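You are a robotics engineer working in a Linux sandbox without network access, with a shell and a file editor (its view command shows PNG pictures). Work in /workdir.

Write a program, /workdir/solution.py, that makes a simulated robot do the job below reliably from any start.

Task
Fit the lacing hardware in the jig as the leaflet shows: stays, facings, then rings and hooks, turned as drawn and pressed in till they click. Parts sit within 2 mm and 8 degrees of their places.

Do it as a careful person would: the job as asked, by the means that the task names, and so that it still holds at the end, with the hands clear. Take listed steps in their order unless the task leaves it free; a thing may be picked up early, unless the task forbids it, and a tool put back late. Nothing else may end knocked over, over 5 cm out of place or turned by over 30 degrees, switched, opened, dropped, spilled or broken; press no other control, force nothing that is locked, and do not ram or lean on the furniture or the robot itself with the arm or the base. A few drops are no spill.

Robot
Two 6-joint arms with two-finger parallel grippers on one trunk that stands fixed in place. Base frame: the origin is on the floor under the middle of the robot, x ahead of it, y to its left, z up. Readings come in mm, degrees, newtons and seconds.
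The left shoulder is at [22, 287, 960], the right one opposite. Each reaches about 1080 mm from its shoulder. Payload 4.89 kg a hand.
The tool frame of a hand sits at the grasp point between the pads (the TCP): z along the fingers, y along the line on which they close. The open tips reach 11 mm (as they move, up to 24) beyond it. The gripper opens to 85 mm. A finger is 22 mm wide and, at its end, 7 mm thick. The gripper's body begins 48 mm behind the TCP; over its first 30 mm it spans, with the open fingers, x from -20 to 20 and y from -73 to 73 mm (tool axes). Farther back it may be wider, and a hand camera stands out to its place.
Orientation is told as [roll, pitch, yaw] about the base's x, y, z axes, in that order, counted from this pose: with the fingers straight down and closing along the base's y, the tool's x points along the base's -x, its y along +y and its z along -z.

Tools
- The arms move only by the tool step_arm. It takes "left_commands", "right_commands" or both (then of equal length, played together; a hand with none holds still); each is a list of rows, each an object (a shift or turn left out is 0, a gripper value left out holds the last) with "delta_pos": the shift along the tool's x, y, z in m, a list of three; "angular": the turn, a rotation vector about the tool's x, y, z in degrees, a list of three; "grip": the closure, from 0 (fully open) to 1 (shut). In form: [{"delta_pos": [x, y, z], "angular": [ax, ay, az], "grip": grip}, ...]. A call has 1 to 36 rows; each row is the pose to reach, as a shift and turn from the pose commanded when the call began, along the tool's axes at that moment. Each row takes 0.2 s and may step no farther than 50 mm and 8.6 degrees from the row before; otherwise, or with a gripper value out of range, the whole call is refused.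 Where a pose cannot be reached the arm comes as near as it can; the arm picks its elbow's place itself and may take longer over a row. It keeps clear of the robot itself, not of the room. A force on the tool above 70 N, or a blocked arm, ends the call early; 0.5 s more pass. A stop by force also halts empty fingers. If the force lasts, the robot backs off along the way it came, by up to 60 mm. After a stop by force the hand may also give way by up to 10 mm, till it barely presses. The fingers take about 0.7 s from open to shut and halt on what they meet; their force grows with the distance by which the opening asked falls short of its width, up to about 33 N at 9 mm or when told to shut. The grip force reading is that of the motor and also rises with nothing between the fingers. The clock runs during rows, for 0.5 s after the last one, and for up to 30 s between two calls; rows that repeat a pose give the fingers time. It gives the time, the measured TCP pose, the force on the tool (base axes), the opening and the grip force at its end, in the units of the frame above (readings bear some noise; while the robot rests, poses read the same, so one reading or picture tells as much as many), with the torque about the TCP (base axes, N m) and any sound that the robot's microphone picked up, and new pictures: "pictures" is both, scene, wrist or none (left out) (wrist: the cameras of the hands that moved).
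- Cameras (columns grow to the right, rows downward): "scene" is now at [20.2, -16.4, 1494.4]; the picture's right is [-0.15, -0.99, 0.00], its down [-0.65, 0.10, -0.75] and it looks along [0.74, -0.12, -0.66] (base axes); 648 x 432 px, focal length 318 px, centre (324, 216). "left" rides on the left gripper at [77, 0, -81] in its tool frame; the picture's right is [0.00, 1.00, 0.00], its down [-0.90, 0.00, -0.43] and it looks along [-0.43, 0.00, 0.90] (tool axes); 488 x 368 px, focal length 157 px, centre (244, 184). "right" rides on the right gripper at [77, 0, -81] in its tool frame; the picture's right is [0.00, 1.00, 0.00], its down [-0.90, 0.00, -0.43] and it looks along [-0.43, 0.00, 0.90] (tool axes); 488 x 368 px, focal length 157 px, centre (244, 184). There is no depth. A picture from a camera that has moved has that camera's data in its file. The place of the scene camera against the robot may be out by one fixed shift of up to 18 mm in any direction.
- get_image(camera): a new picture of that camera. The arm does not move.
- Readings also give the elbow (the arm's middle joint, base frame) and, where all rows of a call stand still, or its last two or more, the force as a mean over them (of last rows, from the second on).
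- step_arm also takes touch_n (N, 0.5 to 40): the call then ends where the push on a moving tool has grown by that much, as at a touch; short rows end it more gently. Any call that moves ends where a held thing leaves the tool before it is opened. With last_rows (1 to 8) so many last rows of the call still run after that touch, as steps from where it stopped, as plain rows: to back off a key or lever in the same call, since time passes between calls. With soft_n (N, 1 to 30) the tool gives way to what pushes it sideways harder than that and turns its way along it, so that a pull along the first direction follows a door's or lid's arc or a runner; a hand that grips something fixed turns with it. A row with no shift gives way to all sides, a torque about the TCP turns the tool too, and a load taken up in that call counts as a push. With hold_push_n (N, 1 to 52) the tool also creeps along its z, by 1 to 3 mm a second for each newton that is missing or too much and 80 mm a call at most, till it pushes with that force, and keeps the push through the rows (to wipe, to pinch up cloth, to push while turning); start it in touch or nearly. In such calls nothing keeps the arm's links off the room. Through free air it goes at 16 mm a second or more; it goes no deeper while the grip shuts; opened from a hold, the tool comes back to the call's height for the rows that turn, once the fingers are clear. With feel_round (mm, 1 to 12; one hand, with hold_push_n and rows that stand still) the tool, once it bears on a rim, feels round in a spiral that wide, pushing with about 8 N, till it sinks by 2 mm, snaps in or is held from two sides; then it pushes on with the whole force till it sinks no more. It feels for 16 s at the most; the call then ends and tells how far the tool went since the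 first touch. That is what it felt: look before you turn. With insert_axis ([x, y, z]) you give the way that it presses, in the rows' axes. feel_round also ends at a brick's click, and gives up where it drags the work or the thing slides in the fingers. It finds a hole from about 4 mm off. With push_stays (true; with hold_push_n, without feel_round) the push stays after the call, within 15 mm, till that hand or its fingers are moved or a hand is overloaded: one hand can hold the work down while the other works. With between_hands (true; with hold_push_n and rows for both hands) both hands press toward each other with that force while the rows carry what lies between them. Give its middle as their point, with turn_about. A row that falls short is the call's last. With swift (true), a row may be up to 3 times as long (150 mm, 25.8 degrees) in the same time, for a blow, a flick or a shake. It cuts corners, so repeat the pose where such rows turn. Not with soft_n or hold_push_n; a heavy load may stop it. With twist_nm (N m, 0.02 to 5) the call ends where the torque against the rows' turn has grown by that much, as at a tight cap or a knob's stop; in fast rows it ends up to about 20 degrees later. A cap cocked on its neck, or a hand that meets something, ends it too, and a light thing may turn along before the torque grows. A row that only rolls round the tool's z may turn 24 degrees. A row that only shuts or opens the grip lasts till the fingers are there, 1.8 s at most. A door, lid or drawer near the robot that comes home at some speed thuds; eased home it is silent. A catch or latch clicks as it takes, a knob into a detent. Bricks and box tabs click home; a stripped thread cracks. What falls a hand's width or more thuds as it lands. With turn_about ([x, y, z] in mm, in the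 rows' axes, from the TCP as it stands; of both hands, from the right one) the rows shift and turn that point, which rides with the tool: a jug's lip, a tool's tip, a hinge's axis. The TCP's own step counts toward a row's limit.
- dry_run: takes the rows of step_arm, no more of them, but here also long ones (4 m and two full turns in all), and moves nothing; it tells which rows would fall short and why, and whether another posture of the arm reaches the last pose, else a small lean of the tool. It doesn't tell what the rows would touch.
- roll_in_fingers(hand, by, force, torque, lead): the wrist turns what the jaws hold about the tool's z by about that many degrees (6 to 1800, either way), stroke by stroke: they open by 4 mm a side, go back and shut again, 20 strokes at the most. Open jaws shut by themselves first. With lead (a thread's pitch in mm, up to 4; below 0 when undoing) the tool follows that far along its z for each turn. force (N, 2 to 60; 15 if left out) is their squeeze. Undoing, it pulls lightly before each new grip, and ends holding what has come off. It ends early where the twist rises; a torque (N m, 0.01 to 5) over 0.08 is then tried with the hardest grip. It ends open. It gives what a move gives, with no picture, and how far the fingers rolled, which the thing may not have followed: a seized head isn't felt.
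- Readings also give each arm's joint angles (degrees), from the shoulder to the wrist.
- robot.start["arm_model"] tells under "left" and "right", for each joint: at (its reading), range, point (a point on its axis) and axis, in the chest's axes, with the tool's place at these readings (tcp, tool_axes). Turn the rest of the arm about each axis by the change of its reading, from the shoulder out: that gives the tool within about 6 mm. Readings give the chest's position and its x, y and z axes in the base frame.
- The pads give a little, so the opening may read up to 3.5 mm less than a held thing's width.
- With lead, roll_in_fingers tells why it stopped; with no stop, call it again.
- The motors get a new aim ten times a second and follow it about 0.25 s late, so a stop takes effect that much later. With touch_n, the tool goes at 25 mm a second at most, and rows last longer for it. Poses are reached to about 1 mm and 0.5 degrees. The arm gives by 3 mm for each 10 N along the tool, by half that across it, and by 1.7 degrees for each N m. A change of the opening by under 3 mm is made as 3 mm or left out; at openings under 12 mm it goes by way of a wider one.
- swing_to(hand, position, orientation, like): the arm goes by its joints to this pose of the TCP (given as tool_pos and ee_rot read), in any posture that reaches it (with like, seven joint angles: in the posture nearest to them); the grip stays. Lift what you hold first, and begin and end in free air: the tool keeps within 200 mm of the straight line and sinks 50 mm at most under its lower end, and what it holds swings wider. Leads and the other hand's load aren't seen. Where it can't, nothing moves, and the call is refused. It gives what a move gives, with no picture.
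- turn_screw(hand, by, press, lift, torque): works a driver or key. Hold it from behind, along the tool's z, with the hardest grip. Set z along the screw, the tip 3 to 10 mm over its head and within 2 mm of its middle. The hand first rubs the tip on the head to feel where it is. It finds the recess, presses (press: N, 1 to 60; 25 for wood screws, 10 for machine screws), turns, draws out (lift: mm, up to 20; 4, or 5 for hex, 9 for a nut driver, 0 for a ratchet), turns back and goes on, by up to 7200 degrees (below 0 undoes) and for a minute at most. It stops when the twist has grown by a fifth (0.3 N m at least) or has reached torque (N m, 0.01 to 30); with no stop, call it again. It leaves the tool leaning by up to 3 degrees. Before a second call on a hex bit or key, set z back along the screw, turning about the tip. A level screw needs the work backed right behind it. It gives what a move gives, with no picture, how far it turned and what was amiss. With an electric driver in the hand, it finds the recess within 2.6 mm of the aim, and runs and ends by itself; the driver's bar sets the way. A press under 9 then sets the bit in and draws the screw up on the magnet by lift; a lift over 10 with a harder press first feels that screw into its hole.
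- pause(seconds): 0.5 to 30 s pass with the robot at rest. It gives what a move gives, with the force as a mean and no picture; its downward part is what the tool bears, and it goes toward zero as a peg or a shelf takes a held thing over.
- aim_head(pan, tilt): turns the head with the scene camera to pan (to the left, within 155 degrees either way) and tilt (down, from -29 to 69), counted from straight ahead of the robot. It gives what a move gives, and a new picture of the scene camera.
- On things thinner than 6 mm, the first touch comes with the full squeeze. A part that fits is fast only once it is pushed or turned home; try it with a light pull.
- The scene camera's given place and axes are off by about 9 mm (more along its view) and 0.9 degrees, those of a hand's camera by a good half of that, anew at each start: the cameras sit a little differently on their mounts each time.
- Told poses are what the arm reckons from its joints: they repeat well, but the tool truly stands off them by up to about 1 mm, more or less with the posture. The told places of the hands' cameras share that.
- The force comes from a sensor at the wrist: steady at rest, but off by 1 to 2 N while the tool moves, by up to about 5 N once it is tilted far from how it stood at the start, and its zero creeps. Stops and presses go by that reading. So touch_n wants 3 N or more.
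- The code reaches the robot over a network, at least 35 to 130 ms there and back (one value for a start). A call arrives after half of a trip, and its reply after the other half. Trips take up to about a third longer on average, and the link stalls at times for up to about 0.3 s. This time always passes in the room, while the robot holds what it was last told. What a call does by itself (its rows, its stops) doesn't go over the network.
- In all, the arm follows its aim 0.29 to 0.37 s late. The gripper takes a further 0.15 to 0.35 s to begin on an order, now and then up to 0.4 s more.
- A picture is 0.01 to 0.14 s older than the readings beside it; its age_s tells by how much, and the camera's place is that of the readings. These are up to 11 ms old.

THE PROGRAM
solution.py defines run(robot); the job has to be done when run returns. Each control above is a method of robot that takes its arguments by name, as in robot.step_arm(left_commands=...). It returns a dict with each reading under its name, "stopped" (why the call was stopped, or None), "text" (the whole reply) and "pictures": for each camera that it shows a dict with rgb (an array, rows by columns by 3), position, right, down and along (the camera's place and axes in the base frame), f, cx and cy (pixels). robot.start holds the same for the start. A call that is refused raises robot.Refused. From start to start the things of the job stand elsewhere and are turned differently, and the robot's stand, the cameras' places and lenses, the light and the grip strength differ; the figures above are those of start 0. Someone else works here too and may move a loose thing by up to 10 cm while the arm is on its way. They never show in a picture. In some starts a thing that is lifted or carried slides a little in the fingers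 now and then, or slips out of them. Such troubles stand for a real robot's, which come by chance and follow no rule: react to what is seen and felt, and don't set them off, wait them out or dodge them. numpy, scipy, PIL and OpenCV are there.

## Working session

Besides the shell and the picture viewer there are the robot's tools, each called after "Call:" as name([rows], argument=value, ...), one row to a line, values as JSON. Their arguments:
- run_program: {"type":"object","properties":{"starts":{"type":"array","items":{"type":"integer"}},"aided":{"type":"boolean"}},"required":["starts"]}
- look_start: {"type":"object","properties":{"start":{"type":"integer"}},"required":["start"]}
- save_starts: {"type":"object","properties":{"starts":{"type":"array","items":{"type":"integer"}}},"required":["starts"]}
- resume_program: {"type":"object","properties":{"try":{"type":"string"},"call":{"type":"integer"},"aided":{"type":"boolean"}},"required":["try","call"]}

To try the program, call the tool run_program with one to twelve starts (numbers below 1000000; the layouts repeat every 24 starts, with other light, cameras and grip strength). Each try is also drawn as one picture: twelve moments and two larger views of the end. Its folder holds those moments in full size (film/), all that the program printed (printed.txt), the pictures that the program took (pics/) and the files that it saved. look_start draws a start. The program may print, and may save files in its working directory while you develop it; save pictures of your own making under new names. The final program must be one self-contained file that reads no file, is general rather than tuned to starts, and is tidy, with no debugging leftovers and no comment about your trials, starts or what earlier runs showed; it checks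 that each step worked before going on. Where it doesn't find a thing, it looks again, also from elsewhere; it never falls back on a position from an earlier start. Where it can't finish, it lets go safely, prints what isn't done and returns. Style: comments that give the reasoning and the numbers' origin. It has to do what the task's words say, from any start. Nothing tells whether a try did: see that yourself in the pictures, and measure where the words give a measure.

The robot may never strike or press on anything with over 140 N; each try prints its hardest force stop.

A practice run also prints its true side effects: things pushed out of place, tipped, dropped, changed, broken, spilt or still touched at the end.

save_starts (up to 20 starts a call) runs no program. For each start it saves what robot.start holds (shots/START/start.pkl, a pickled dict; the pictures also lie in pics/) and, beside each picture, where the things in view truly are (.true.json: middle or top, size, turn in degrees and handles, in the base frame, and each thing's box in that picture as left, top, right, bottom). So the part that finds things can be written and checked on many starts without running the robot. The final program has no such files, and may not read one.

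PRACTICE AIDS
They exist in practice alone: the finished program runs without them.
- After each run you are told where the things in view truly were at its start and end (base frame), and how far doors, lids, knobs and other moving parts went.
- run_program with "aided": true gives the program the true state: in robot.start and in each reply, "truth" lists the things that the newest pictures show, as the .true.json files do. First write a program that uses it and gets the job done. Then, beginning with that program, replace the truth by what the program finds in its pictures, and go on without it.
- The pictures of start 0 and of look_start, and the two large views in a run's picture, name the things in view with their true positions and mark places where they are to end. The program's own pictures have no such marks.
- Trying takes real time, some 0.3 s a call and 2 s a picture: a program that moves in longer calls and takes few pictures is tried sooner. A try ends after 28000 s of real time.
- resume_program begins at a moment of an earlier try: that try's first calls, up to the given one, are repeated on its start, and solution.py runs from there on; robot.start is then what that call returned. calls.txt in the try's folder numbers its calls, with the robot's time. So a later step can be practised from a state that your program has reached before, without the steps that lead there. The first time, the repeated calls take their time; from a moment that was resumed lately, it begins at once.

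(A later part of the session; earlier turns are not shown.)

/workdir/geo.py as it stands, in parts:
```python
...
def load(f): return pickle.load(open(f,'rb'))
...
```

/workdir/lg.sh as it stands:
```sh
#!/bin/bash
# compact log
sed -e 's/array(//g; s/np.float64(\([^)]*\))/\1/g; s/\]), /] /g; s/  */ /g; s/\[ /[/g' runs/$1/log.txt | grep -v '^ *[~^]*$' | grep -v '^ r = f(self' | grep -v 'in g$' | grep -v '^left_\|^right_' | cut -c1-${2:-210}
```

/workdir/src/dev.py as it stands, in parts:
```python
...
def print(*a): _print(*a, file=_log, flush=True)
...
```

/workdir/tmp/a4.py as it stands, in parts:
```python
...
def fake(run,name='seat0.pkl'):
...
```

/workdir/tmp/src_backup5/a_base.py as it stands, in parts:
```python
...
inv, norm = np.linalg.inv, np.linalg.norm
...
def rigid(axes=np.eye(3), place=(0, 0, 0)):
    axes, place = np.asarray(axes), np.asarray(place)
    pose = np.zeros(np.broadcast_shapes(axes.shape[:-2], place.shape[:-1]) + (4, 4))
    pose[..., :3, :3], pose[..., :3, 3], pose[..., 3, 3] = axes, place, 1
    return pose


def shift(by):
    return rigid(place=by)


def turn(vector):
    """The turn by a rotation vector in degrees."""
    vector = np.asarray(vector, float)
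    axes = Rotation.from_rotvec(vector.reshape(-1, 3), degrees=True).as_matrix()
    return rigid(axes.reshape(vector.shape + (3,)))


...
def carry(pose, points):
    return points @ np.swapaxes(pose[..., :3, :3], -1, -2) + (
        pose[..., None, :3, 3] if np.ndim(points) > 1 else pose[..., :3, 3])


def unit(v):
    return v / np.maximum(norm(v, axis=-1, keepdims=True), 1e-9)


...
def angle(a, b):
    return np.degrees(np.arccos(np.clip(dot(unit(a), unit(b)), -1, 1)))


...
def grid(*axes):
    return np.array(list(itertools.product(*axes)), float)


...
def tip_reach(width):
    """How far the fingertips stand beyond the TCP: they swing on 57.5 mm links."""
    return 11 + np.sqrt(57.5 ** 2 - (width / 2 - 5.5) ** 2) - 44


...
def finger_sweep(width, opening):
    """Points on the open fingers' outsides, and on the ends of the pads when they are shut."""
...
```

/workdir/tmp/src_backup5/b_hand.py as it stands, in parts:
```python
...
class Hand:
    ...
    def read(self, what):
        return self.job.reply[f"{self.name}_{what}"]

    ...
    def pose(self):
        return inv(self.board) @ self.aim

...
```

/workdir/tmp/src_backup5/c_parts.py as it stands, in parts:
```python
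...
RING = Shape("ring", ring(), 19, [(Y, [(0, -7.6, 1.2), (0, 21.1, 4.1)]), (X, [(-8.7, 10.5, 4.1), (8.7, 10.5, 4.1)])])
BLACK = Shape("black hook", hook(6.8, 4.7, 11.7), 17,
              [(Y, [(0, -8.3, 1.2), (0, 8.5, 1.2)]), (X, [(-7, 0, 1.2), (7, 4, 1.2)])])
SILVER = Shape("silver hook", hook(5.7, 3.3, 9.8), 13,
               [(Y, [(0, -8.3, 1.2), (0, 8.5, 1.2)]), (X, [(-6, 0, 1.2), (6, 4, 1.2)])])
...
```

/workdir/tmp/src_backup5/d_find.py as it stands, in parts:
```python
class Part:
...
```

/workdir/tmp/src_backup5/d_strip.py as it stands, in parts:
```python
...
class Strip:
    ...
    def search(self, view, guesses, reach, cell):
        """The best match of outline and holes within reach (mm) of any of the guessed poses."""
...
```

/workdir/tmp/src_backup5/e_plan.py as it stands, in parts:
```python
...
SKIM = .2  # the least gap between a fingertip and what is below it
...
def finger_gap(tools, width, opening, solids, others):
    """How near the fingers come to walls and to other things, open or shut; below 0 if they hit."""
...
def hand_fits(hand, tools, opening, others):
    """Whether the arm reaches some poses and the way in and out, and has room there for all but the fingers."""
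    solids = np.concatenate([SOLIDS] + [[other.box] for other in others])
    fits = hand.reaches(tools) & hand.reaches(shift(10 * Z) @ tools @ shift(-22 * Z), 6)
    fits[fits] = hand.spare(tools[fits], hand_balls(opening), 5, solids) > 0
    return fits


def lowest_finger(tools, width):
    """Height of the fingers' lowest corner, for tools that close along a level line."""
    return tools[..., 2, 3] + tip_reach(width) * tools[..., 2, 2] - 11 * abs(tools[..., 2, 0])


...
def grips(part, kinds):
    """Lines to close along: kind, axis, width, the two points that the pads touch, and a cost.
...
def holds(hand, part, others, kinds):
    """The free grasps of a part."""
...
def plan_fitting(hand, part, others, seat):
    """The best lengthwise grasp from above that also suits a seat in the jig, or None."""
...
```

```bash
cd /workdir && sed -n 646,658p runs/026_start34/calls.txt; ls runs/026_start34/pics | tail -5; ls runs/026_start34/pics | wc -l; cat > tmp/q.py <<'E'
exec(open('/workdir/tmp/a4.py').read().split('if __name__')[0])
job=fake('026_start32','seat14.pkl'); job.fitted=job.seats[:14]; job.steps=0
seat=job.seats[14]
part=Part(SILVER, shift((18,-237,19))@turn(Z*-150))
for hand in job.hands:
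    others=job.fitted
    grasps = holds(hand, part, others, [0]); print(hand.name,len(grasps))
    if not len(grasps): continue
    grasps.goal = seat.pose @ inv(part.pose) @ grasps.tool
    grasps.lean = angle(grasps.goal[:, :3, 2], -Z)
    grasps = grasps[(grasps.lean < 35) & (lowest_finger(grasps.goal, grasps.width) > seat.pose[2, 3] - .3)]; print(len(grasps), np.unique(grasps.lean.round()))
    grasps = grasps[hand_fits(hand, grasps.goal, 36, others)]; print(len(grasps), np.unique(grasps.lean.round()))
    if len(grasps):
        g=finger_gap(grasps.goal, grasps.width[0], grasps.width[0] + 4.5, [], others); print(np.c_[grasps.lean,carry(inv(grasps.goal), seat.pose[:3, 3]),g][np.argsort(-g)][:10])
    print(plan_fitting(hand,part,others,seat.pose))
E
PYTHONPATH=$PYTHONPATH:. python3 tmp/q.py; ./lg.sh 026_start32 200 | sed -n '/^\[2177 /,/^\[2215 /p'
```

```text
646 2001.3 s step_arm
647 2006.7 s step_arm
648 2009.4 s step_arm
649 2010.7 s step_arm
650 2012.2 s step_arm
651 2013.6 s step_arm
652 2014.5 s step_arm
653 2022.4 s step_arm
654 2029.4 s step_arm
655 2032.1 s step_arm
656 2036.3 s step_arm
657 2043.5 s step_arm
658 2052.2 s step_arm
750_right.png
751_right.json
751_right.png
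752_right.json
752_right.png
362
left 0
right 28
28 [0.]
0 []
None
[2177 v164 c653] inspect [-69.1 -236.4 21.3] -> sil [-72.1 -237.7 19.4] yaw -144 t0 HOLE (2, 1.24) []
[2177 v164 c653] DO shift_part right pick 0 width 16.8 kind 0 cost 50.5 opening 24.8 pitch 0 lean 0 sink 9 aimed 1 hole 10
[2197 v164 c659] took 16.8 at [-0. 0.1 -0. ]
[2200 v164 c660] hover sil [17.4 -236.9 37.3] yaw -150 t0 []
[2203 v164 c661] let go [11.1 -241.4 47.2] F [-0.2, 0.9, 0.3] w 16.8 the force on the tool ch 
[2215 v166 c665] inspect [18.1 -237.1 19.4] -> sil [18.4 -237.3 19.4] yaw -148 t0 HOLE (2, 1.18) [('sil', [18.1, -237.7, 18.9] -149.0, 0)]
```

```bash
cd /workdir && sed -n 1,120p src/c_parts.py; cat > tmp/q.py <<'E'
exec(open('/workdir/tmp/a4.py').read().split('if __name__')[0])
job=fake('026_start32','seat14.pkl'); job.fitted=job.seats[:14]; job.steps=0
seat=job.seats[14]
hand=job.right
for H,y in (((18,-237,19),-150),((-27,-237,19),-150),((-27,-237,19),90),((-72,-165,19),90),((-72,-165,19),150)):
    part=Part(SILVER, shift(H)@turn(Z*y))
    for hand in job.hands:
        grasps = holds(hand, part, job.fitted, [0])
        w=plan_fitting(hand,part,job.fitted,seat.pose)
        print(H,y,hand.name,len(grasps), len(grasps) and np.unique(angle(grasps.tool[:,:3,2],-Z).round()), w and w.lean)
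E
PYTHONPATH=$PYTHONPATH:. python3 tmp/q.py 2>&1 | tail; python3 st.py 019_start8 | tail -12 | cut -c1-150
```

```text
# ------------------------------------------------------------------ rings and hooks
# Part frame: origin where the pin leaves the plate, z up when fitted, y toward the loop
# or the hook's back wall. The shapes were fitted to close pictures of the parts.

PIN = 9


def lump(half_width, y0, y1, z0, z1, radii, x=0):
    """Surface points and normals of a box with edges rounded by radii along x, y, z."""
    low, high, radii = np.array([x - half_width, y0, z0]), np.array([x + half_width, y1, z1]), np.array(radii)
    points = np.stack(np.meshgrid(*(np.linspace(a, b, int((b - a) / .25) + 2) for a, b in zip(low, high))), -1)
    points = points[((points == low) | (points == high)).any(-1)]
    core = np.clip(points, low + radii, high - radii)
    out = unit((points - core) / radii)
    return np.hstack([core + radii * out, unit(out / radii)])


def plate(half_width, nose, back):
    return [lump(half_width, nose, back, 0, 2.4, (4, 4, .2)), lump(half_width, nose + 4, back, 0, 2.4, (.4, .4, .4)),
            lump(1.6, -1.6, 1.6, -PIN, 0, (1.6, 1.6, 4)), lump(1.6, -1.6, 1.6, -5, .5, (1.6, 1.6, .2))]


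def hook(half_width, tongue, top):
    return plate(half_width, -8.1, 8.4) + [
        lump(tongue, 6, 8.4, 1, top, (.6, .6, .6)),  # back wall
        lump(tongue, -5, 8.4, top - 2.4, top, (.6, .6, .6)),  # tongue
        lump(2.9, -6.3, -.5, 1.2, 3.6, (2.9, 2.9, 1.2))]  # dome


def ring():
    bow = [(x, y, y) for x, y, _ in heading(np.linspace(0, 180, 36)) * 7.5 + 12.35 * Y]
    return plate(5.7, -7.3, 8.9) + [
        lump(5.5, 4, 10.3, 1, 7.4, (2, 2, 2)),  # barrel
        lump(4.7, -6.4, 3, 0, 4.7, (4.7, 4.7, 2.35))] + [  # dome, then the loop's wire
        lump(1, a - 1, b + 1, 3.1, 5.1, (1, 1, 1), x) for x, a, b in bow + [(-7.5, 8, 12.35), (7.5, 8, 12.35)]]


def strokes(image, spread, floor):
    """An image's edges as complex numbers of twice their angle, so that light on dark
    counts like dark on light. Their strength is taken against that of the edges nearby."""
    slope = cv2.Sobel(image, -1, 1, 0, scale=1 / 8) + 1j * cv2.Sobel(image, -1, 0, 1, scale=1 / 8)
    twice = (slope ** 2).sum(2)
    strength = np.sqrt(abs(twice))
    return twice / (strength + 1e-6) / (cv2.GaussianBlur(strength, (0, 0), spread) + floor)


def pairs(field):
    return np.stack([field.real, field.imag], -1).astype(np.float32)


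def yellow(rgb):
    return (rgb[..., 1] - rgb[..., 2]) / (rgb[..., 1] + 5)


def facing(along):
    """Frames whose z runs along the given directions."""
    right = unit(np.cross(along, (.01, .02, 1)))
    return np.stack([right, np.cross(unit(along), right), unit(along)], -1)


class Patch:
    """A piece of a view, redrawn on the x-y plane of a frame, and its edges."""

    CELL, HALF = .5, 80  # mm a pixel, and pixels from the middle to the border

    def __init__(self, view, frame, neighbours=(), half=(HALF, HALF), cell=CELL):
        self.camera, self.cell, half = rigid(frame[:3, :3], view.eye), cell, np.array(half, int)
        origin = carry(inv(self.camera), frame[:3, 3])
        self.distance, self.centre = origin[2], half - origin[:2] / cell
        points = carry(frame, plane(*(np.arange(-n, n + 1) * cell for n in half), 0).swapaxes(0, 1))
        self.rgb = cv2.remap(view.rgb.astype(np.float32), view.pixels(points).astype(np.float32), None,
                             cv2.INTER_CUBIC, borderMode=cv2.BORDER_REPLICATE).clip(0, 255)
        light = np.log(cv2.GaussianBlur(self.rgb, (0, 0), .6) + 12)
        grey = light.mean(2, keepdims=True)
        # Colour weighs three times: shadows have none, so it tells a part from its shadow.
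        edges = strokes(np.dstack([grey, 1.5 * (light - grey)]), 3, .03)
        taken = np.zeros(edges.shape, np.uint8)  # edges that a known neighbour accounts for
        for other in neighbours:
            u, v = np.rint(self.pixels(carry(other.pose, other.shape.points))).clip(0, 2 * half).astype(int).T
            taken[v, u] = 1
        self.edges = pairs(edges * view.shows(points, 1, anywhere=True) * (1 - cv2.dilate(taken, None)))

    def pixels(self, points):
        local = (points - self.camera[:3, 3]) @ self.camera[:3, :3]
        return self.centre + local[..., :2] / local[..., 2:] * self.distance / self.cell


def close_up(view, point, neighbours=()):
    """What a camera aimed straight at a point would see round it."""
    return Patch(view, rigid(facing(point - view.eye), point), neighbours)


class Shape:
    """A kind of part: its surface, and its outlines from all sides."""

    SIDES, SPINS = 300, 30  # both about 12 degrees apart

    def __init__(self, name, lumps, sure, grips):
        self.name, self.sure, self.grips, cloud = name, sure, grips, np.vstack(lumps)
        cloud = cloud[np.unique(np.rint(cloud[:, :3] / .25), axis=0, return_index=True)[1]]
        self.points, self.normals = cloud[:, :3].astype(np.float32), cloud[:, 3:].astype(np.float32)
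        self.low, self.high = self.points.min(0), self.points.max(0)
        self.sparse = self.points[np.unique(np.rint(self.points / 1.3), axis=0, return_index=True)[1]]
        self.middle = (self.low + self.high) / 2
        self.half = int(norm(self.points - self.middle, axis=1).max()) + 2
        k = np.arange(self.SIDES) + .5  # a Fibonacci spiral spreads the sides evenly
        up = 1 - 2 * k / self.SIDES
        self.sides = facing(heading(137.508 * k) * np.sqrt(1 - up ** 2)[:, None] + up[:, None] * Z)
        self.outlines = None

    def draw(self, seen, distance):
        """Edges and depths of the part at a pose in a camera's frame, and where that drawing is centred."""
        # Each point fills its whole cell, which would fatten the part by 0.2 mm all round.
        points, normals = carry(seen, self.points - .2 * self.normals), self.normals @ seen[:3, :3].T
        order = np.flatnonzero(dot(points, normals) < .2 * distance)
        order = order[np.argsort(-points[order, 2])]
        points, middle, half = points[order], carry(seen, self.middle), 2 * self.half + 4
        corner = np.rint(middle[:2] / middle[2] * distance / Patch.CELL) - half
(18, -237, 19) -150 left 0 0 None
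(18, -237, 19) -150 right 28 [0.] None
(-27, -237, 19) -150 left 0 0 None
(-27, -237, 19) -150 right 28 [0.] None
(-27, -237, 19) 90 left 0 0 None
(-27, -237, 19) 90 right 28 [0.] None
(-72, -165, 19) 90 left 28 [0.] None
(-72, -165, 19) 90 right 28 [0.] None
(-72, -165, 19) 150 left 14 [0.] None
(-72, -165, 19) 150 right 28 [0.] None
 !no camera can get above a place
 !no camera can get above a place
 !no camera can get above a place
 !no camera can get above a place
 !no camera can get above a place
 !no camera can get above a place
 !no camera can get above a place
 !MISS left [-32.9 40.6 400.2] [-31.6 40.6 427. ] [-0.2 -0.1 0.1] [833.9 55.4 90.8 101.8] [1
 !no camera can get above a place
 !MISS left [-35. 41.6 406. ] [-33.7 41.4 437.2] [-0.2 0. -0. ] [836.3 55.1 90.7 101.8] [12.
 !<run_path>.Trouble: the near facing does not go into its pocket
 !END fitted 0 laid 2 sim 323 real 454 cpu 89 mem 281
```

```bash
cd /workdir && sed -n 195,219p src/c_parts.py; cat > tmp/q.py <<'E'
exec(open('/workdir/tmp/a4.py').read().split('if __name__')[0])
job=fake('026_start32','seat14.pkl'); job.fitted=job.seats[:14]; job.steps=0
hand=job.right
for S in (SILVER,BLACK,RING):
  part=Part(S, shift((-72,-165,19))@turn(Z*90))
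  for kind, axis, width, touched, cost in grips(part, [0]):
        down = unit(axis * axis[2] - Z)
        frame = rigid(np.stack([np.cross(axis, down), axis, down], 1), touched.mean(0))
        pitch, flip, aside = grid(np.arange(0, 31, 7.5), (0,), np.linspace(-8.4, 8.4, 7)).T
        tools = (frame @ turn(pitch[:, None] * Y) @ turn(flip[:, None] * Z) @ shift(aside[:, None] * X - tip_reach(width) * Z))
        lowest = carry(tools, finger_sweep(width, width + 8))[..., 2].min(1)
        d=(lowest - 19 - SKIM) / -tools[:, 2, 2]
        tools=tools@shift(d[:,None]*Z)
        local = carry(inv(tools), touched)
        cover = np.minimum(11 - abs(local[..., 0]), tip_reach(width) - local[..., 2]).min(1)
        print(S.name,touched.round(1).tolist()); print(cover.reshape(5,7))
E
PYTHONPATH=$PYTHONPATH:. python3 tmp/q.py 2>&1 | tail -30
```

```text
    return np.mean([(lookup(patch.edges, patch.pixels(carry(poses, points))) * wanted).sum((1, 2))
                    for patch, (points, wanted) in zip(patches, edges)], 0)


def climb(score, pose, middle, doubt, rounds=6, tries=60):
    """Seeks the best pose nearby: tries some at random, and draws the next ones like the best fifth."""
    chance, mean = np.random.default_rng(0), np.zeros(6)
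    for _ in range(rounds):
        steps = chance.normal(size=(tries // 2, 6)) * doubt
        steps = mean + np.vstack([steps, -steps])
        best = steps[np.argsort(-score(pose @ shift(middle) @ twist(steps) @ shift(-middle)))[:tries // 5]]
        doubt = .3 * doubt + .7 * np.sqrt(((best - mean) ** 2).mean(0))
        mean = best.mean(0)
    return pose @ shift(middle) @ twist(mean) @ shift(-middle)


# With each shape: the score that lies between those of real parts and of other busy spots,
# and its two sure grips, lengthwise and across: the axis, and the points that the pads touch.
RING = Shape("ring", ring(), 19, [(Y, [(0, -7.6, 1.2), (0, 21.1, 4.1)]), (X, [(-8.7, 10.5, 4.1), (8.7, 10.5, 4.1)])])
BLACK = Shape("black hook", hook(6.8, 4.7, 11.7), 17,
              [(Y, [(0, -8.3, 1.2), (0, 8.5, 1.2)]), (X, [(-7, 0, 1.2), (7, 4, 1.2)])])
SILVER = Shape("silver hook", hook(5.7, 3.3, 9.8), 13,
               [(Y, [(0, -8.3, 1.2), (0, 8.5, 1.2)]), (X, [(-6, 0, 1.2), (6, 4, 1.2)])])
# The leaflet: from TOE on, four rings, the black locking hook and three silver speed hooks.
ROW = [RING] * 4 + [BLACK] + [SILVER] * 3
silver hook [[-63.7, -165.0, 20.2], [-80.5, -165.0, 20.2]]
[[  1.     1.     1.     1.     1.     1.     1.  ]
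 [ -1.55  -1.18  -0.81  -0.44  -0.07   0.3    0.67]
 [ -4.16  -3.41  -2.66  -1.91  -1.16  -0.41   0.34]
 [ -6.95  -5.79  -4.63  -3.47  -2.31  -1.15   0.01]
 [-10.05  -8.43  -6.81  -5.2   -3.58  -1.96  -0.35]]
black hook [[-63.7, -165.0, 20.2], [-80.5, -165.0, 20.2]]
[[  1.     1.     1.     1.     1.     1.     1.  ]
 [ -1.55  -1.18  -0.81  -0.44  -0.07   0.3    0.67]
 [ -4.16  -3.41  -2.66  -1.91  -1.16  -0.41   0.34]
 [ -6.95  -5.79  -4.63  -3.47  -2.31  -1.15   0.01]
 [-10.05  -8.43  -6.81  -5.2   -3.58  -1.96  -0.35]]
ring [[-64.4, -165.0, 20.2], [-93.1, -165.0, 23.1]]
[[ 1.    1.    1.    1.    1.    1.    1.  ]
 [-1.52 -1.15 -0.78 -0.41 -0.05  0.32  0.69]
 [-4.06 -3.31 -2.56 -1.81 -1.06 -0.31  0.44]
 [-6.72 -5.56 -4.4  -3.24 -2.08 -0.92  0.24]
 [-9.63 -8.01 -6.39 -4.78 -3.16 -1.54  0.07]]
```

```bash
cd /workdir && grep -h 'DO fit_part' runs/0[12]*/log.txt | awk '{print $NF}' | sort | uniq -c; echo == 28; python3 st.py 026_start28 1900 | cut -c1-130 | head -70; python3 - <<'E'
import json,glob
for f in sorted(glob.glob('/workdir/runs/026_start34/pics/6[4-5]*_*.json')): print(f[-15:], json.load(open(f)).keys()); break
E
ls runs/026_start34/pics | grep png | sed -n '160,175p' | tr '\n' ' '
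```

```text
    119 0
== 28

1916 v183 rin@-29,-193,24 t55 r k0 45>-10 l0A c52 w28.7/28.9
1953 v185 rin@-63,-196,23 t37 l k2 0>-40 l13A c68 w17.1/17.3
1998 v187 rin@-19,-198,23 t36 r k1 14>-40 l7A c69 w17.4/11.9
2026 v189 rin@-21,-198,21 t34 r k2 15>15 l13A c76 w16.9/17.3
2065 v191 rin@-24,-199,18 t5 r k0 0>5 l0A c56 w28.7/28.9
2095 v193 rin@-63,-199,23 t35 r k1 14>25 l8A c70 w17.4/15.3
2136 v195 rin@-23,-195,24 t62 r k0 15>-75 l2A c50 w28.7/28.9
2171 v197 rin@-76,-207,18 t0H fit_part r 0 l0/28.9 feel
2214 v199 bla@37,-316,9 t91
2230 v202 sil@14,-322,7 t50 r k2 45>-5 l2A c62 w11.8/11.9
2264 v204 bla@37,-317,8 t91 r k2 0>0 l91 c116 w20.6/21.8
2298 v206 bla@-27,-201,27 t90 r k1 8>-75 l8A c57 w14/13.9
2350 v210 bla@-57,-240,28 t92 r k1 8>-75 l9A c49 w14/13.9
2395 v214 bla@-55,-239,27 t92 r k1 8>-75 l10A c53 w14/13.9
2435 v217 bla@-57,-241,28 t92 r k1 8>75 l10A c55 w14/13.9
2473 v220 bla@-58,-281,27 t91 r k1 8>-75 l9A c62 w14/13.9
2510 v223 bla@-60,-243,27 t93 r k1 8>-75 l10A c60 w14/13.9
2550 v226 none@-70,-238,23
2558 v228 bla@-129,6,6 t100 l k0 8>-80 l13A c60 w16.8/16.7
2611 v230 bla@-66,-237,27 t46 r k2 45>5 l16A c71 w18.8
 !the fingers met something on their way in
2642 round [0. 0. 0.3 2. 0.3 -0. ] 16 bla [-66.1 -237.4 26.6] yaw -13 t
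2656 v239 bla@-64,-226,27 t90 r k1 53>0 l37A c103 w14/13.9
2690 v241 bla@-21,-232,28 t92 r k2 15>-60 l24A c97 w14.3/13.9
2724 v243 bla@-68,-239,27 t90 r k2 15>75 l3A c86 w13.9/13.9
2776 v245 bla@-76,-274,25 t42 r k1 11>50 l1A c67 w14/14.3
2809 v247 bla@64,-202,20 t0H fit_part r 0 l0/16.7
2900 SURVEY 16
2923 v269 bla@-56,-263,26 t102 r k0 15>75 l12A c54 w16.8/16.7
2965 v271 bla@-72,-237,20 t0H fit_part r 0 l0/16.7
3007 v273 sil@18,-165,19 t0H fit_part r 0 l0/16.7
3046 v275 sil@12,-235,22 t75 WRONG(sil 15,-235,25 y-19.0 t108) r k0 0>-75 l0A c35 w16.8/17.3
3089 v277 sil@-67,-239,24 t113 r k0 8>75 l31A c71 w16.8/16.7
3141 v282 sil@-57,-246,25 t111 r k0 8>75 l28A c64 w16.8/17.3
3197 v285 none@-68,-239,22
3211 v288 sil@-56,-200,28 t90 r k1 8>-75 l8A c50 w12/11.9
3247 v290 sil@-71,-202,19 t0H fit_part r 0 l0/16.7
3299 v293 none@-56,-245,24
3320 round [] 15 sil [-40.3 -309.9 7.3] yaw -97 t118
3333 v301 sil@-120,-273,6 t113 r k0 30>10 l73 c102 w16.8/17.3
3366 v303 sil@13,-200,26 t111 r k0 15>-75 l21A c63 w16.8/17.3
 !something slipped out of the right hand
3407 round [] 16 sil [-0.5 -268.4 25.1] yaw 148 t111
3434 v313 sil@-7,-214,25 t109 r k0 8>-75 l26A c61 w16.8/17.3
3471 v315 sil@0,-267,26 t111 r k0 8>75 l28A c65 w16.8/17.3
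3526 v318 sil@-60,-241,25 t112 r k0 8>-75 l29A c73 w16.8/16.7
3565 v321 sil@-62,-280,25 t110 r k0 8>75 l28A c71 w16.8/17.3
3614 v324 sil@-58,-281,25 t108 r k0 8>-75 l25A c74 w16.8/17.3
3648 v326 sil@-69,-274,23 t32 PRESSED 5 False
3670 v328 sil@-70,-202,22 t19 l k0 15>-35 l1A c36 w16.8/17.3
3716 v330 sil@18,-200,19 t0H fit_part r 0 l0/17.3
3761 v333 sil@-70,-274,22 t23 r k0 23>0 l1A c26 w16.8/17.3
3794 v335 sil@18,-201,19 t0H fit_part r 0 l0/16.7
3836 v338 sil@-94,-136,14 t109 r k2 0>60 l99 c132 w18.4/19.0
3870 v340 sil@-26,-233,27 t84 r k1 2>-80 l4A c42 w12/11.9
3916 v343 none@-71,-165,22
3945 v348 sil@-61,-170,28 t91 r k1 8>-80 l4A c44 w12/11.9
3995 v352 sil@-72,-165,19 t0H fit_part r 0 l0/16.7
4051 v354 sil@-40,-310,7 t118 r k0 9>80 l31A c74 w16.8/17.7
4094 v357 sil@-59,-170,25 t112 r k0 8>80 l24A c60 w16.8/17.3
4137 v360 sil@-72,-166,19 t0H fit_part r 0 l0/16.7
 !something slipped out of the right hand
4183 round [] 16 sil [-23. -127.9 15.3] yaw -92 t106
4192 v368 sil@-23,-128,15 t109 r k0 15>25 l69 c115 w16.8
 !RuntimeError: time limit
 !END fitted 15 laid 4 sim 4199 real 4389 cpu 408 mem 278
/650_right.json dict_keys(['position', 'right', 'down', 'along', 'f', 'cx', 'cy', 'age_s'])
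652_right.png 664_right.png 665_right.png 675_right.png 676_right.png 689_right.png 690_right.png 702_right.png 703_right.png 713_right.png 715_left.png 718_right.png 720_left.png 732_right.png 733_right.png 734_right.png 
```

```bash
cd /workdir && head -2 runs/026_start28/log.txt; ./lg.sh 026_start28 190 | sed -n '/^\[2298 /,/^\[2558 /p;/^\[3089 /,/^\[3211 /p;/^\[3434 /,/^\[3648 /p' | grep -v 'DO\|took' | sed 's/the force on the tool ch/TOUCH/'
```

```text
left [ -0.   -0.    0.  732.  -20.  759.7] [ 0.3 -0.  -0.2  0.5 -3.7  1.4]
right [  0.    0.1  -0.1 731.4 -20.2 760.2] [-0.  -0.  -0.1  1.1  4.5  1.3]
[2298 v206 c701] inspect [-27. -201. 27.4] -> bla [-26.6 -201.2 27. ] yaw 75 t90 (2, 1.82) []
[2328 v206 c709] hover bla [-70.3 -237.4 38.7] yaw -105 t8 []
[2330 v206 c710] let go [-86.1 -233. 42.4] F [2.9, 1.3, 0.4] w 13.9 TOUCH 
[2350 v210 c716] inspect [-70.6 -237.4 22.8] -> bla [-56.7 -240.5 27.7] yaw -104 t92 (4, 1.46) [('bla', [-55.9, -240.9, 26.7] -105.0, 90)]
[2374 v210 c722] hover bla [-70.4 -237.8 38.8] yaw -105 t9 [('bla', [-70.9, -237.9, 38.7] -105.0, 8)]
[2376 v210 c723] let go [-85.3 -233.3 42.1] F [3.0, 0.5, 0.2] w 13.9 TOUCH 
[2395 v214 c729] inspect [-70.4 -237.4 23.1] -> bla [-55.1 -239. 27.4] yaw -101 t92 (4, 1.58) [('bla', [-53.9, -238.9, 26.7] -101.0, 90)]
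[2417 v214 c735] hover bla [-70.1 -238.1 38.3] yaw -105 t9 [('bla', [-69.9, -237.9, 38.7] -106.0, 7)]
[2419 v214 c736] let go [-85.8 -232.9 41.6] F [3.3, 1.0, 0.0] w 13.9 TOUCH 
[2435 v217 c741] inspect [-70.4 -237.4 22.9] -> bla [-57.3 -241.2 27.5] yaw -106 t92 (3, 1.6) []
[2452 v217 c747] hover bla [-70.3 -273.8 37.9] yaw -120 t10 []
[2455 v217 c748] let go [-84.4 -265.8 41.8] F [2.7, 0.2, 0.9] w 13.9 TOUCH 
[2473 v220 c753] inspect [-70.5 -273.8 23. ] -> bla [-57.9 -281.4 27.2] yaw -120 t91 (3, 1.42) [('bla', [-57.7, -281.9, 26.7] -121.0, 90)]
[2493 v220 c759] hover bla [-70.6 -237. 38.3] yaw -105 t9 [('bla', [-70.9, -236.9, 38.7] -105.0, 8)]
[2495 v220 c760] let go [-86.5 -232.9 41.7] F [3.0, 0.9, 0.4] w 13.9 TOUCH 
[2510 v223 c765] inspect [-70.5 -237.4 22.9] -> bla [-60.1 -243.2 27.3] yaw -104 t93 (3, 1.71) []
[2532 v223 c771] hover bla [-70.7 -237.2 38.5] yaw -105 t10 []
[2535 v223 c772] let go [-86.6 -233. 41.4] F [3.4, 0.6, 1.0] w 13.9 TOUCH 
[2550 v226 c777] inspect [-70.3 -237.5 22.9] -> None (2, 1.23) []
[2558 v228 c779] inspect [-129. 7.1 6.8] -> bla [-128.6 6.2 6.2] yaw 117 t100 (2, 1.76) [('bla', [-127.5, 6.9, 6.5] 109.0, 102)]
[3089 v277 c936] inspect [-72. -236.8 21.4] -> sil [-66.7 -239.4 24.1] yaw 164 t113 (2, 1.55) [('sil', [-65.5, -240. , 24.7] 162.0, 108)]
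[3107 v277 c942] hover sil [-68. -239.2 36.7] yaw -30 t31 [('sil', [-69.6, -239.1, 37.7] -29.0, 26)]
[3109 v277 c943] let go [-85.1 -229.4 40.7] F [3.6, 1.0, -0.3] w 16.7 TOUCH 
[3141 v282 c951] inspect [-68.3 -239. 21.9] -> sil [-56.9 -245.7 25.1] yaw 142 t111 (5, 1.2) [('sil', [-55.5, -246. , 24.7] 145.0, 108)]
[3173 v282 c958] hover sil [-68.7 -239.3 36.2] yaw -30 t28 [('sil', [-69.6, -239.1, 36.7] -28.0, 27)]
[3175 v282 c959] let go [-84.3 -229.3 40.9] F [4.4, 0.5, 0.3] w 17.3 TOUCH 
[3197 v285 c965] inspect [-68.5 -238.8 21.7] -> None (2, 1.07) []
[3211 v288 c968] inspect [-56.4 -200. 26.4] -> sil [-55.6 -199.5 27.5] yaw -88 t90 (3, 1.25) [('sil', [-54.9, -199.9, 26.7] -88.0, 90)]
[3434 v313 c1032] inspect [-7.4 -214. 25.6] -> sil [-7. -213.6 25.1] yaw -59 t109 (4, 1.16) [('sil', [-6.7, -213.6, 24.8] -59.0, 108)]
[3458 v313 c1038] hover sil [-68.8 -237.8 36.5] yaw -15 t26 [('sil', [-69.6, -238.1, 36.7] -14.0, 26)]
[3460 v313 c1039] let go [-86.5 -232.8 41.8] F [3.4, 0.8, 0.5] w 17.3 TOUCH 
[3471 v315 c1043] inspect [-0.5 -268.4 25.1] -> sil [0.2 -267.4 25.9] yaw 157 t111 (2, 1.26) [('sil', [0.7, -267.5, 24.8] 151.0, 108)]
[3500 v315 c1050] hover sil [-68.8 -203.2 35.8] yaw -30 t28 [('sil', [-68.9, -203.1, 35.7] -33.0, 25)]
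[3504 v315 c1051] let go [-84.5 -193.1 37. ] F [3.3, 0.7, -0.3] w 17.3 TOUCH 
[3526 v318 c1057] inspect [-68.5 -237.8 21.5] -> sil [-59.5 -240.8 24.6] yaw 170 t112 (3, 1.25) [('sil', [-58.5, -241. , 24.7] 168.0, 108)]
[3546 v318 c1063] hover sil [-68.5 -274.8 36.3] yaw -30 t29 [('sil', [-69.3, -275.1, 36.7] -29.0, 26)]
[3549 v318 c1064] let go [-84.6 -265.6 41.5] F [4.5, 0.2, 0.4] w 16.7 TOUCH 
[3565 v321 c1069] inspect [-68.5 -274.9 21.7] -> sil [-61.7 -280.3 25.2] yaw 159 t110 (3, 1.24) [('sil', [-60.2, -280. , 24.7] 150.0, 108)]
[3590 v321 c1075] hover sil [-69.1 -274.2 36.6] yaw -30 t28 [('sil', [-69.3, -274.1, 36.7] -26.0, 26)]
[3592 v321 c1076] let go [-84.4 -265.9 41.3] F [3.4, 1.1, 0.0] w 17.3 TOUCH 
[3614 v324 c1082] inspect [-68.6 -274.8 21.6] -> sil [-58.2 -280.9 24.8] yaw 144 t108 (3, 1.46) [('sil', [-57.2, -281. , 24.7] 137.0, 108)]
[3635 v324 c1088] hover sil [-68.9 -274.2 36.6] yaw -30 t25 [('sil', [-69.3, -274.1, 36.7] -28.0, 26)]
[3637 v324 c1089] let go [-85. -264.8 41.4] F [4.1, 0.4, -1.1] w 17.3 TOUCH 
[3648 v326 c1093] inspect [-68.9 -274.6 21.4] -> sil [-69.2 -274.2 22.7] yaw -32 t32 (2, 1.28) [('sil', [-68.3, -274.1, 22.7] -30.0, 28)]
```

```bash
cd /workdir && cat > tmp/s1.py <<'E'
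import re,glob,collections,numpy as np,sys
tot=collections.Counter(); sl=collections.Counter(); aim=collections.defaultdict(collections.Counter)
for f in sorted(glob.glob('/workdir/runs/0*/log.txt')):
    if int(f.split('/')[-2][:3])<int(sys.argv[1]): continue
    L=[re.sub(r' +',' ',re.sub(r'array\(|np.float64','',l)).replace('[ ','[') for l in open(f)]
    last=None
    for i,l in enumerate(L):
        if ' inspect ' in l and '-> None' not in l: last=l.split('-> ')[1][:48]
        if ' DO ' in l and ('shift_part' in l or 'fit_part' in l) and last:
            w=l.split(' DO ')[1].split(); d=dict(zip(w[2::2],w[3::2]))
            j=i+1
            while j<len(L) and ' DO ' not in L[j] and ' inspect ' not in L[j]: j+=1
            blk=L[i:j]; key=(last[:3],w[0][:3],d.get('kind')); tot[key]+=1
            if any('slipped' in b for b in blk):
                sl[key]+=1
                took=[b.split('took ')[1].split()[0] for b in blk if 'took' in b]; lg=[b.split('let go ')[1].split(']')[0] for b in blk if 'let go' in b]
                rnd=[b.split(']',2)[2][:45] for b in blk if 'ROUND' in b]
                print(f.split('/')[-2],l.split()[0][1:],last.split('(')[0],w[0][:3],'k',d.get('kind'),'pick',d['pick'],'w',d['width'],took,lg,rnd)
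            elif d.get('aimed')=='1' and j<len(L) and ' inspect ' in L[j]:
                m=re.search(r'-> (\w+) \[(.*?)\] yaw \S+ t(\d+)( HOLE)?',L[j])
                res='lost' if not m else 'hole' if m[4] else 'askew' if int(m[3])<45 else 'fell'
                aim[(last[:3] if last[:3]=='rin' else 'hook',d.get('kind'),int(float(d['lean'])//12*12))][res]+=1
for k in sorted(tot,key=str): print(k,tot[k],sl[k])
for k in sorted(aim): print(k,dict(aim[k]))
E
python3 tmp/s1.py 17
```

```text
018_start1 588 rin [-20.1 -298.4 16.3] yaw 30 t5  shi k 1 pick 2 w 17.4 ['11.9'] ['[-35.8 -186.3 71.7'] []
018_start1 913 rin [120.9 -184.8 5.2] yaw 132 t61  shi k 0 pick 23 w 28.7 ['28.7'] ['[56. -176.5 128.4'] []
018_start3 666 rin [-115.2 -56.3 4.9] yaw 63 t52  shi k 0 pick 19 w 28.7 ['28.9'] ['[-43.3 -243.5 48.1'] []
019_start1 701 rin [36.2 -143.3 17.5] yaw -180 t9  shi k 1 pick 6 w 17.4 [] ['[38.9 -143.8 58.2'] [' 16 rin [36.2 -143.3 17.5] yaw -180 t9\n']
019_start2 1543 sil [110.7 -61.1 10.2] yaw -28 t178  shi k 2 pick 45 w 18 [] ['[99. -61.1 39.7'] [' 16 sil [110.7 -61.1 10.2] yaw -28 t178\n']
019_start3 773 rin [-27.6 -200.7 24. ] yaw -12 t60  shi k 0 pick 3 w 28.7 ['28.9'] ['[-13.9 -210. 44.9'] [' 16 rin [-111.9 -201.4 9.3] yaw -39 t176\n']
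019_start3 1420 rin [-108. -180.5 9.9] yaw -18 t170  shi k 2 pick 60 w 27.4 ['28.1'] ['[-15.2 -200.6 55.7'] [' 15 rin [-41.9 -191.4 27.7] yaw -151 t179\n']
026_start25 576 rin [36.4 -143.7 17.2] yaw -180 t8  shi k 1 pick 9 w 17.4 ['17.2'] ['[14.2 -158.4 65.6'] [' 16 rin [63.3 -136.9 19.5] yaw 1 t145\n']
026_start25 713 rin [-78.2 -161.4 18.2] yaw 59 t0 HOLE  fit k 0 pick 0 w 28.7 [] ['[-78.6 -161.1 49.8'] [' 16 rin [-78.2 -161.4 18.2] yaw 59 t0 HOLE\n']
026_start28 1171 rin [-23.2 -195.4 18.2] yaw -34 t0 HOLE  fit k 0 pick 0 w 28.7 ['28.9'] ['[-23.8 -172. 57.4'] [' 15 sil [18. -237. 24.9] yaw 165 t86\n']
026_start28 3366 sil [13.3 -200. 26.2] yaw -18 t111  shi k 0 pick 15 w 16.8 ['17.3'] ['[-35.7 -210.2 55.8'] [' 16 sil [-0.5 -268.4 25.1] yaw 148 t111\n']
026_start28 4137 sil [-71.8 -166. 19.4] yaw 155 t0 HOLE  fit k 0 pick 0 w 16.8 ['16.7'] ['[-53.5 -119. 68.7'] [' 16 sil [-23. -127.9 15.3] yaw -92 t106\n']
026_start29 1052 rin [-71.3 -336.1 8.8] yaw -85 t177  shi k 1 pick 45 w 17.4 ['17.5'] ['[-9.4 -246.1 50.6'] [' 15 sil [131. -183.2 7.3] yaw -34 t109\n']
026_start31 492 rin [-65.6 -272.7 18.2] yaw -90 t0 HOLE  fit k 0 pick 0 w 28.7 ['28.7'] ['[-37.6 -132.2 62.6'] [' 15 rin [57.2 -233.6 20.9] yaw 60 t0\n']
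026_start31 1027 rin [-21.8 -204.6 18.2] yaw -136 t0 HOLE  fit k 0 pick 0 w 28.7 ['28.7'] ['[-22. -129.9 68.7'] [' 15 rin [-13.3 -177.9 24.1] yaw -129 t62\n']
('bla', 'fit', '0') 14 0
('bla', 'shi', '0') 24 0
('bla', 'shi', '1') 18 0
('bla', 'shi', '2') 16 0
('rin', 'fit', '0') 71 4
('rin', 'shi', '0') 95 3
('rin', 'shi', '1') 77 4
('rin', 'shi', '2') 63 1
('sil', 'fit', '0') 34 1
('sil', 'shi', '0') 129 1
('sil', 'shi', '1') 34 0
('sil', 'shi', '2') 48 1
('hook', '0', 0) {'hole': 34, 'askew': 3, 'lost': 1, 'fell': 4}
('hook', '0', 12) {'hole': 30, 'lost': 4, 'askew': 10, 'fell': 7}
('hook', '0', 24) {'askew': 6, 'hole': 7, 'fell': 10, 'lost': 2}
('hook', '0', 36) {'askew': 4, 'fell': 1}
('hook', '1', 0) {'hole': 35, 'fell': 6, 'lost': 2}
('hook', '1', 12) {'hole': 1, 'askew': 3, 'fell': 1}
('hook', '1', 36) {'fell': 1}
('hook', '2', 0) {'lost': 1, 'fell': 2, 'hole': 14, 'askew': 5}
('hook', '2', 12) {'hole': 2, 'fell': 1}
('hook', '2', 24) {'askew': 2, 'hole': 1, 'fell': 1}
('hook', '2', 36) {'lost': 1}
('rin', '0', 0) {'askew': 8, 'hole': 51, 'fell': 11}
('rin', '0', 12) {'hole': 4, 'lost': 2}
('rin', '0', 24) {'askew': 3}
('rin', '1', 0) {'askew': 9, 'hole': 39, 'lost': 1, 'fell': 5}
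('rin', '1', 36) {'hole': 1}
('rin', '2', 0) {'hole': 8, 'fell': 3, 'askew': 4}
('rin', '2', 12) {'hole': 9, 'askew': 7, 'fell': 3, 'lost': 1}
('rin', '2', 24) {'askew': 1, 'lost': 1, 'hole': 1}
('rin', '2', 36) {'fell': 1}
```

```bash
cd /workdir && for r in runs/01[89]*/ runs/026*/; do ./lg.sh $(basename $r) 200 | grep -B3 -A1 'press (26' | grep 'hover\|press\|took' | sed "s/^/$(basename $r) /; s/the force on the tool ch/TOUCH/"; done | cut -c1-190
```

```text
019_start0 [947 v105 c300] took 28.7 at [-0.2 0. -0.1]
019_start0 [952 v105 c301] hover rin [-23.7 35.6 44.2] yaw -90 t0 [('bra', [-23.5, 34.5, 44.9] -91.0, 2)]
019_start0 [961 v105 c303] press (26,) 4 [-28.2 35.4 53.3] F [0.9, -0.3, 2.5] w 14.7 it sank and bears again, {'first touch': [-4.2, -0.3, -8.6]}
019_start2 [704 v80 c225] took 28.8 at [-0.1 -0.1 -0.2]
019_start2 [709 v80 c226] hover rin [23.6 11.8 44.4] yaw 90 t0 [('bra', [23.3, 12.4, 44.9] 93.0, 1)]
019_start2 [716 v80 c228] press (26,) 4 [24.7 11.9 53.2] F [0.8, -0.7, 0.9] w 28.8 it sank and bears again, {'first touch': [0.7, 0.1, -8.9], 'heard': 'snap'}
019_start3 [1357 v143 c404] took 28.9 at [-0.2 0.1 -0. ]
019_start3 [1362 v143 c405] hover rin [24.7 11.6 44.9] yaw 90 t0 [('bra', [25. , 11.1, 45.3] 90.0, 1)]
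019_start3 [1381 v143 c407] press (26,) 4 [24.7 11.7 63.2] F [0.0, -0.7, 7.1] w 8.0 {'first touch': [-0.3, 0.3, -0.3]}
019_start4 [810 v89 c250] took 28.9 at [-0.1 0. -0.2]
019_start4 [815 v89 c251] hover rin [25. 35.8 43.5] yaw 90 t0 [('bra', [22. , 35.8, 56.1] 90.0, 58)]
019_start4 [820 v89 c253] press (22,) [24.7 36.1 52.8] F [-7.7, -3.0, 22.3] w 14.8 
019_start4 [837 v89 c254] press (26,) 4 [24.8 36.6 53.2] F [-1.7, -1.8, 7.6] w 14.8 {'first touch': [0.0, 0.5, 0.3]}
019_start6 [510 v68 c157] took 28.8 at [0.6 0.3 0. ]
019_start6 [516 v68 c158] hover rin [23.4 59.7 43.9] yaw 90 t0 [('bra', [23. , 61.2, 44. ] 91.0, 1)]
019_start6 [521 v68 c160] press (26,) 4 [24.1 58.6 53.4] F [-0.5, 0.4, 2.1] w 28.8 it sank and bears again, {'first touch': [0.7, -0.9, -8.8], 'heard': 'snap'}
026_start25 [1541 v155 c473] took 17.2 at [0.2 -0.1 -0. ]
026_start25 [1546 v155 c474] hover bla [-31.5 -11.8 46.8] yaw -90 t0 []
026_start25 [1553 v155 c476] press (26,) 4 [-30.5 -10.8 54.6] F [-1.2, -0.6, 3.3] w 16.8 it sank and bears again, {'first touch': [1.1, 1.0, -8.6], 'heard': 'snap'}
026_start25 [1630 v159 c498] took 14.0 at [0. -0.1 -0. ]
026_start25 [1642 v159 c500] hover sil [32.2 -36.2 45.3] yaw 90 t0 [('sil', [33.9, -35.4, 45. ] 90.0, 2)]
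026_start25 [1654 v159 c502] press (26,) 4 [30.4 -37.8 55.8] F [-0.8, 0.8, 1.0] w 14.0 it sank and bears again, {'first touch': [-1.6, -1.7, -1.0], 'heard': 'snap'}
026_start26 [1230 v106 c383] took 14.5 at [-0. -0. -0.5]
026_start26 [1245 v106 c385] hover sil [-32.4 -36.3 45.3] yaw -90 t0 [('sil', [-33.4, -37.2, 43.6] -90.0, 4)]
026_start26 [1256 v106 c387] press (26,) 4 [-28.6 -34.2 55.4] F [0.6, -0.6, 1.5] w 13.9 it sank and bears again, {'first touch': [2.7, 1.8, -1.0], 'heard': 'snap'}
026_start28 [846 v92 c259] took 18.0 at [0. 0.1 0. ]
026_start28 [852 v92 c260] hover rin [-23.9 36.1 44.5] yaw -90 t0 [('bra', [-25.6, 37.2, 41.7] -89.0, 18)]
026_start28 [866 v92 c262] press (26,) 4 [-16.9 34.5 56.5] F [0.2, -0.2, 1.8] w 18.0 it sank and bears again, {'first touch': [6.2, -1.4, -5.8], 'heard': 'snap'}
026_start28 [1188 v113 c363] took 28.9 at [-0.3 -0. -0.3]
026_start28 [1192 v113 c364] hover rin [-24. 11.8 48.2] yaw -90 t0 [('bra', [-18.5, 5.2, 43.7] -90.0, 90)]
026_start28 [1211 v113 c366] press (26,) 4 [-24.1 11.9 71.7] F [0.5, -4.5, 8.3] w 2.7 {'first touch': [0.1, 0.2, -0.8]}
026_start28 [2187 v197 c669] took 28.9 at [-0.3 0.1 -0.2]
026_start28 [2192 v197 c670] hover rin [-23.9 11.8 44.9] yaw -90 t0 [('bra', [-22.5, 11.2, 44.7] -89.0, 0)]
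026_start28 [2200 v197 c672] press (26,) 4 [-27.2 12.6 53.3] F [0.4, 0.6, 1.4] w 28.9 it sank and bears again, {'first touch': [-3.1, 0.9, -9.1], 'heard': 'snap'}
026_start31 [410 v67 c122] took 28.7 at [-0.1 -0.1 -0.3]
026_start31 [417 v67 c123] hover rin [24. 83.6 44.9] yaw 90 t0 [('bra', [20.7, 84.7, 59.9] 90.0, 58)]
026_start31 [422 v67 c125] press (22,) [24.2 83.8 52.9] F [-5.3, -3.0, 20.9] w 14.8 
026_start31 [439 v67 c126] press (26,) 4 [23.9 84.5 53.2] F [-1.4, -4.2, 9.8] w 14.8 {'first touch': [-0.1, 0.6, 0.2]}
026_start31 [511 v72 c149] took 28.7 at [-0.2 0.2 -0.2]
026_start31 [518 v72 c150] hover rin [23.4 83.3 45.8] yaw 90 t0 [('bra', [17.7, 83.7, 42.9] 90.0, 95)]
026_start31 [535 v72 c152] press (26,) 4 [14.1 86. 69.8] F [0.5, -3.5, 9.0] w 2.3 {'first touch': [-9.6, 2.2, -0.4]}
026_start31 [948 v100 c289] took 28.7 at [0.1 0.2 0.1]
026_start31 [960 v100 c291] hover rin [-23.6 35.6 44.6] yaw -90 t0 []
026_start31 [965 v100 c293] press (22,) [-23.3 36.2 52.9] F [-3.2, -2.5, 20.7] w 14.5 
026_start31 [982 v100 c294] press (26,) 4 [-23.7 36.9 53.3] F [2.1, -0.2, 8.1] w 14.5 {'first touch': [-0.4, 0.9, 0.3]}
026_start31 [1817 v206 c562] took 16.8 at [-0.2 0. 0.1]
026_start31 [1831 v206 c564] hover bla [-30.7 -12.3 46.9] yaw -90 t0 []
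026_start31 [1850 v206 c566] press (26,) 4 [-25.3 -13.3 64.2] F [3.8, 3.4, 8.5] w 2.9 {'first touch': [4.6, -1.2, -3.1]}
026_start32 [810 v82 c245] took 28.8 at [-0.1 0.2 0.1]
026_start32 [815 v82 c246] hover rin [24.8 36.1 44.1] yaw 90 t0 [('bra', [24.3, 38.1, 45.6] 92.0, 3)]
026_start32 [823 v82 c248] press (26,) 4 [25. 33.5 52.9] F [-0.1, 0.1, 2.2] w 28.8 it sank and bears again, {'first touch': [0.5, -2.4, -8.8], 'heard': 'snap'}
026_start32 [1018 v92 c308] took 28.8 at [-0.2 0. 0.1]
026_start32 [1024 v92 c309] hover rin [24. 12. 44.1] yaw 90 t0 [('bra', [23.3, 14.1, 45.7] 90.0, 1)]
026_start32 [1029 v92 c311] press (26,) 4 [25.3 10.6 52.4] F [-3.2, 0.4, 2.9] w 28.8 it sank and bears again, {'first touch': [1.6, -1.1, -9.1], 'heard': 'snap'}
026_start34 [531 v70 c167] took 28.7 at [0.2 0.1 -0.3]
026_start34 [540 v70 c169] hover rin [24. 60. 43.9] yaw 90 t0 [('bra', [20.6, 60.1, 60.9] 90.0, 58)]
026_start34 [545 v70 c171] press (22,) [24. 60.3 52.9] F [-6.7, -2.0, 21.2] w 14.9 
026_start34 [562 v70 c172] press (26,) 4 [24.2 60.6 53.1] F [4.7, -1.8, 6.8] w 14.9 {'first touch': [0.2, 0.3, 0.2]}
026_start34 [827 v87 c267] took 28.7 at [-0.1 -0.2 -0.1]
026_start34 [832 v87 c268] hover rin [-24. 35.4 43.7] yaw -90 t0 [('bra', [-19.3, 40.1, 46. ] -90.0, 90)]
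026_start34 [844 v87 c270] press (26,) 4 [-19.6 32.7 61.1] F [-0.9, 0.5, 1.0] w 7.9 it sank and bears again, {'first touch': [4.3, -2.9, -5.5]}
026_start34 [957 v99 c309] took 28.7 at [-0.1 -0.2 -0.2]
026_start34 [963 v99 c310] hover rin [-23.6 35.9 44. ] yaw -90 t0 [('bra', [-23.3, 36.1, 44. ] -90.0, 0)]
026_start34 [968 v99 c312] press (22,) [-23.4 36.1 54.7] F [-3.1, -1.7, 25.1] w 28.4 {'heard': 'pop, pop'}
026_start34 [970 v99 c313] press (26,) 4 [-25.7 36. 55.2] F [-3.2, 1.1, 2.6] w 28.4 it sank and bears again, {'first touch': [-2.0, 0.0, 0.6], 'heard': 'snap, snap, snap'}
026_start35 [1964 v149 c625] took 16.8 at [-0.2 0.2 -0.2]
026_start35 [1968 v149 c626] hover sil [-39.7 -84.3 45.4] yaw -90 t0 [('sil', [-40. , -84.9, 45.1] -89.0, 1)]
026_start35 [1978 v149 c628] press (26,) 4 [-36.9 -81.2 54.4] F [-0.5, -0.5, 1.8] w 16.8 it sank and bears again, {'first touch': [2.0, 2.5, -1.2], 'heard': 'snap'}
```

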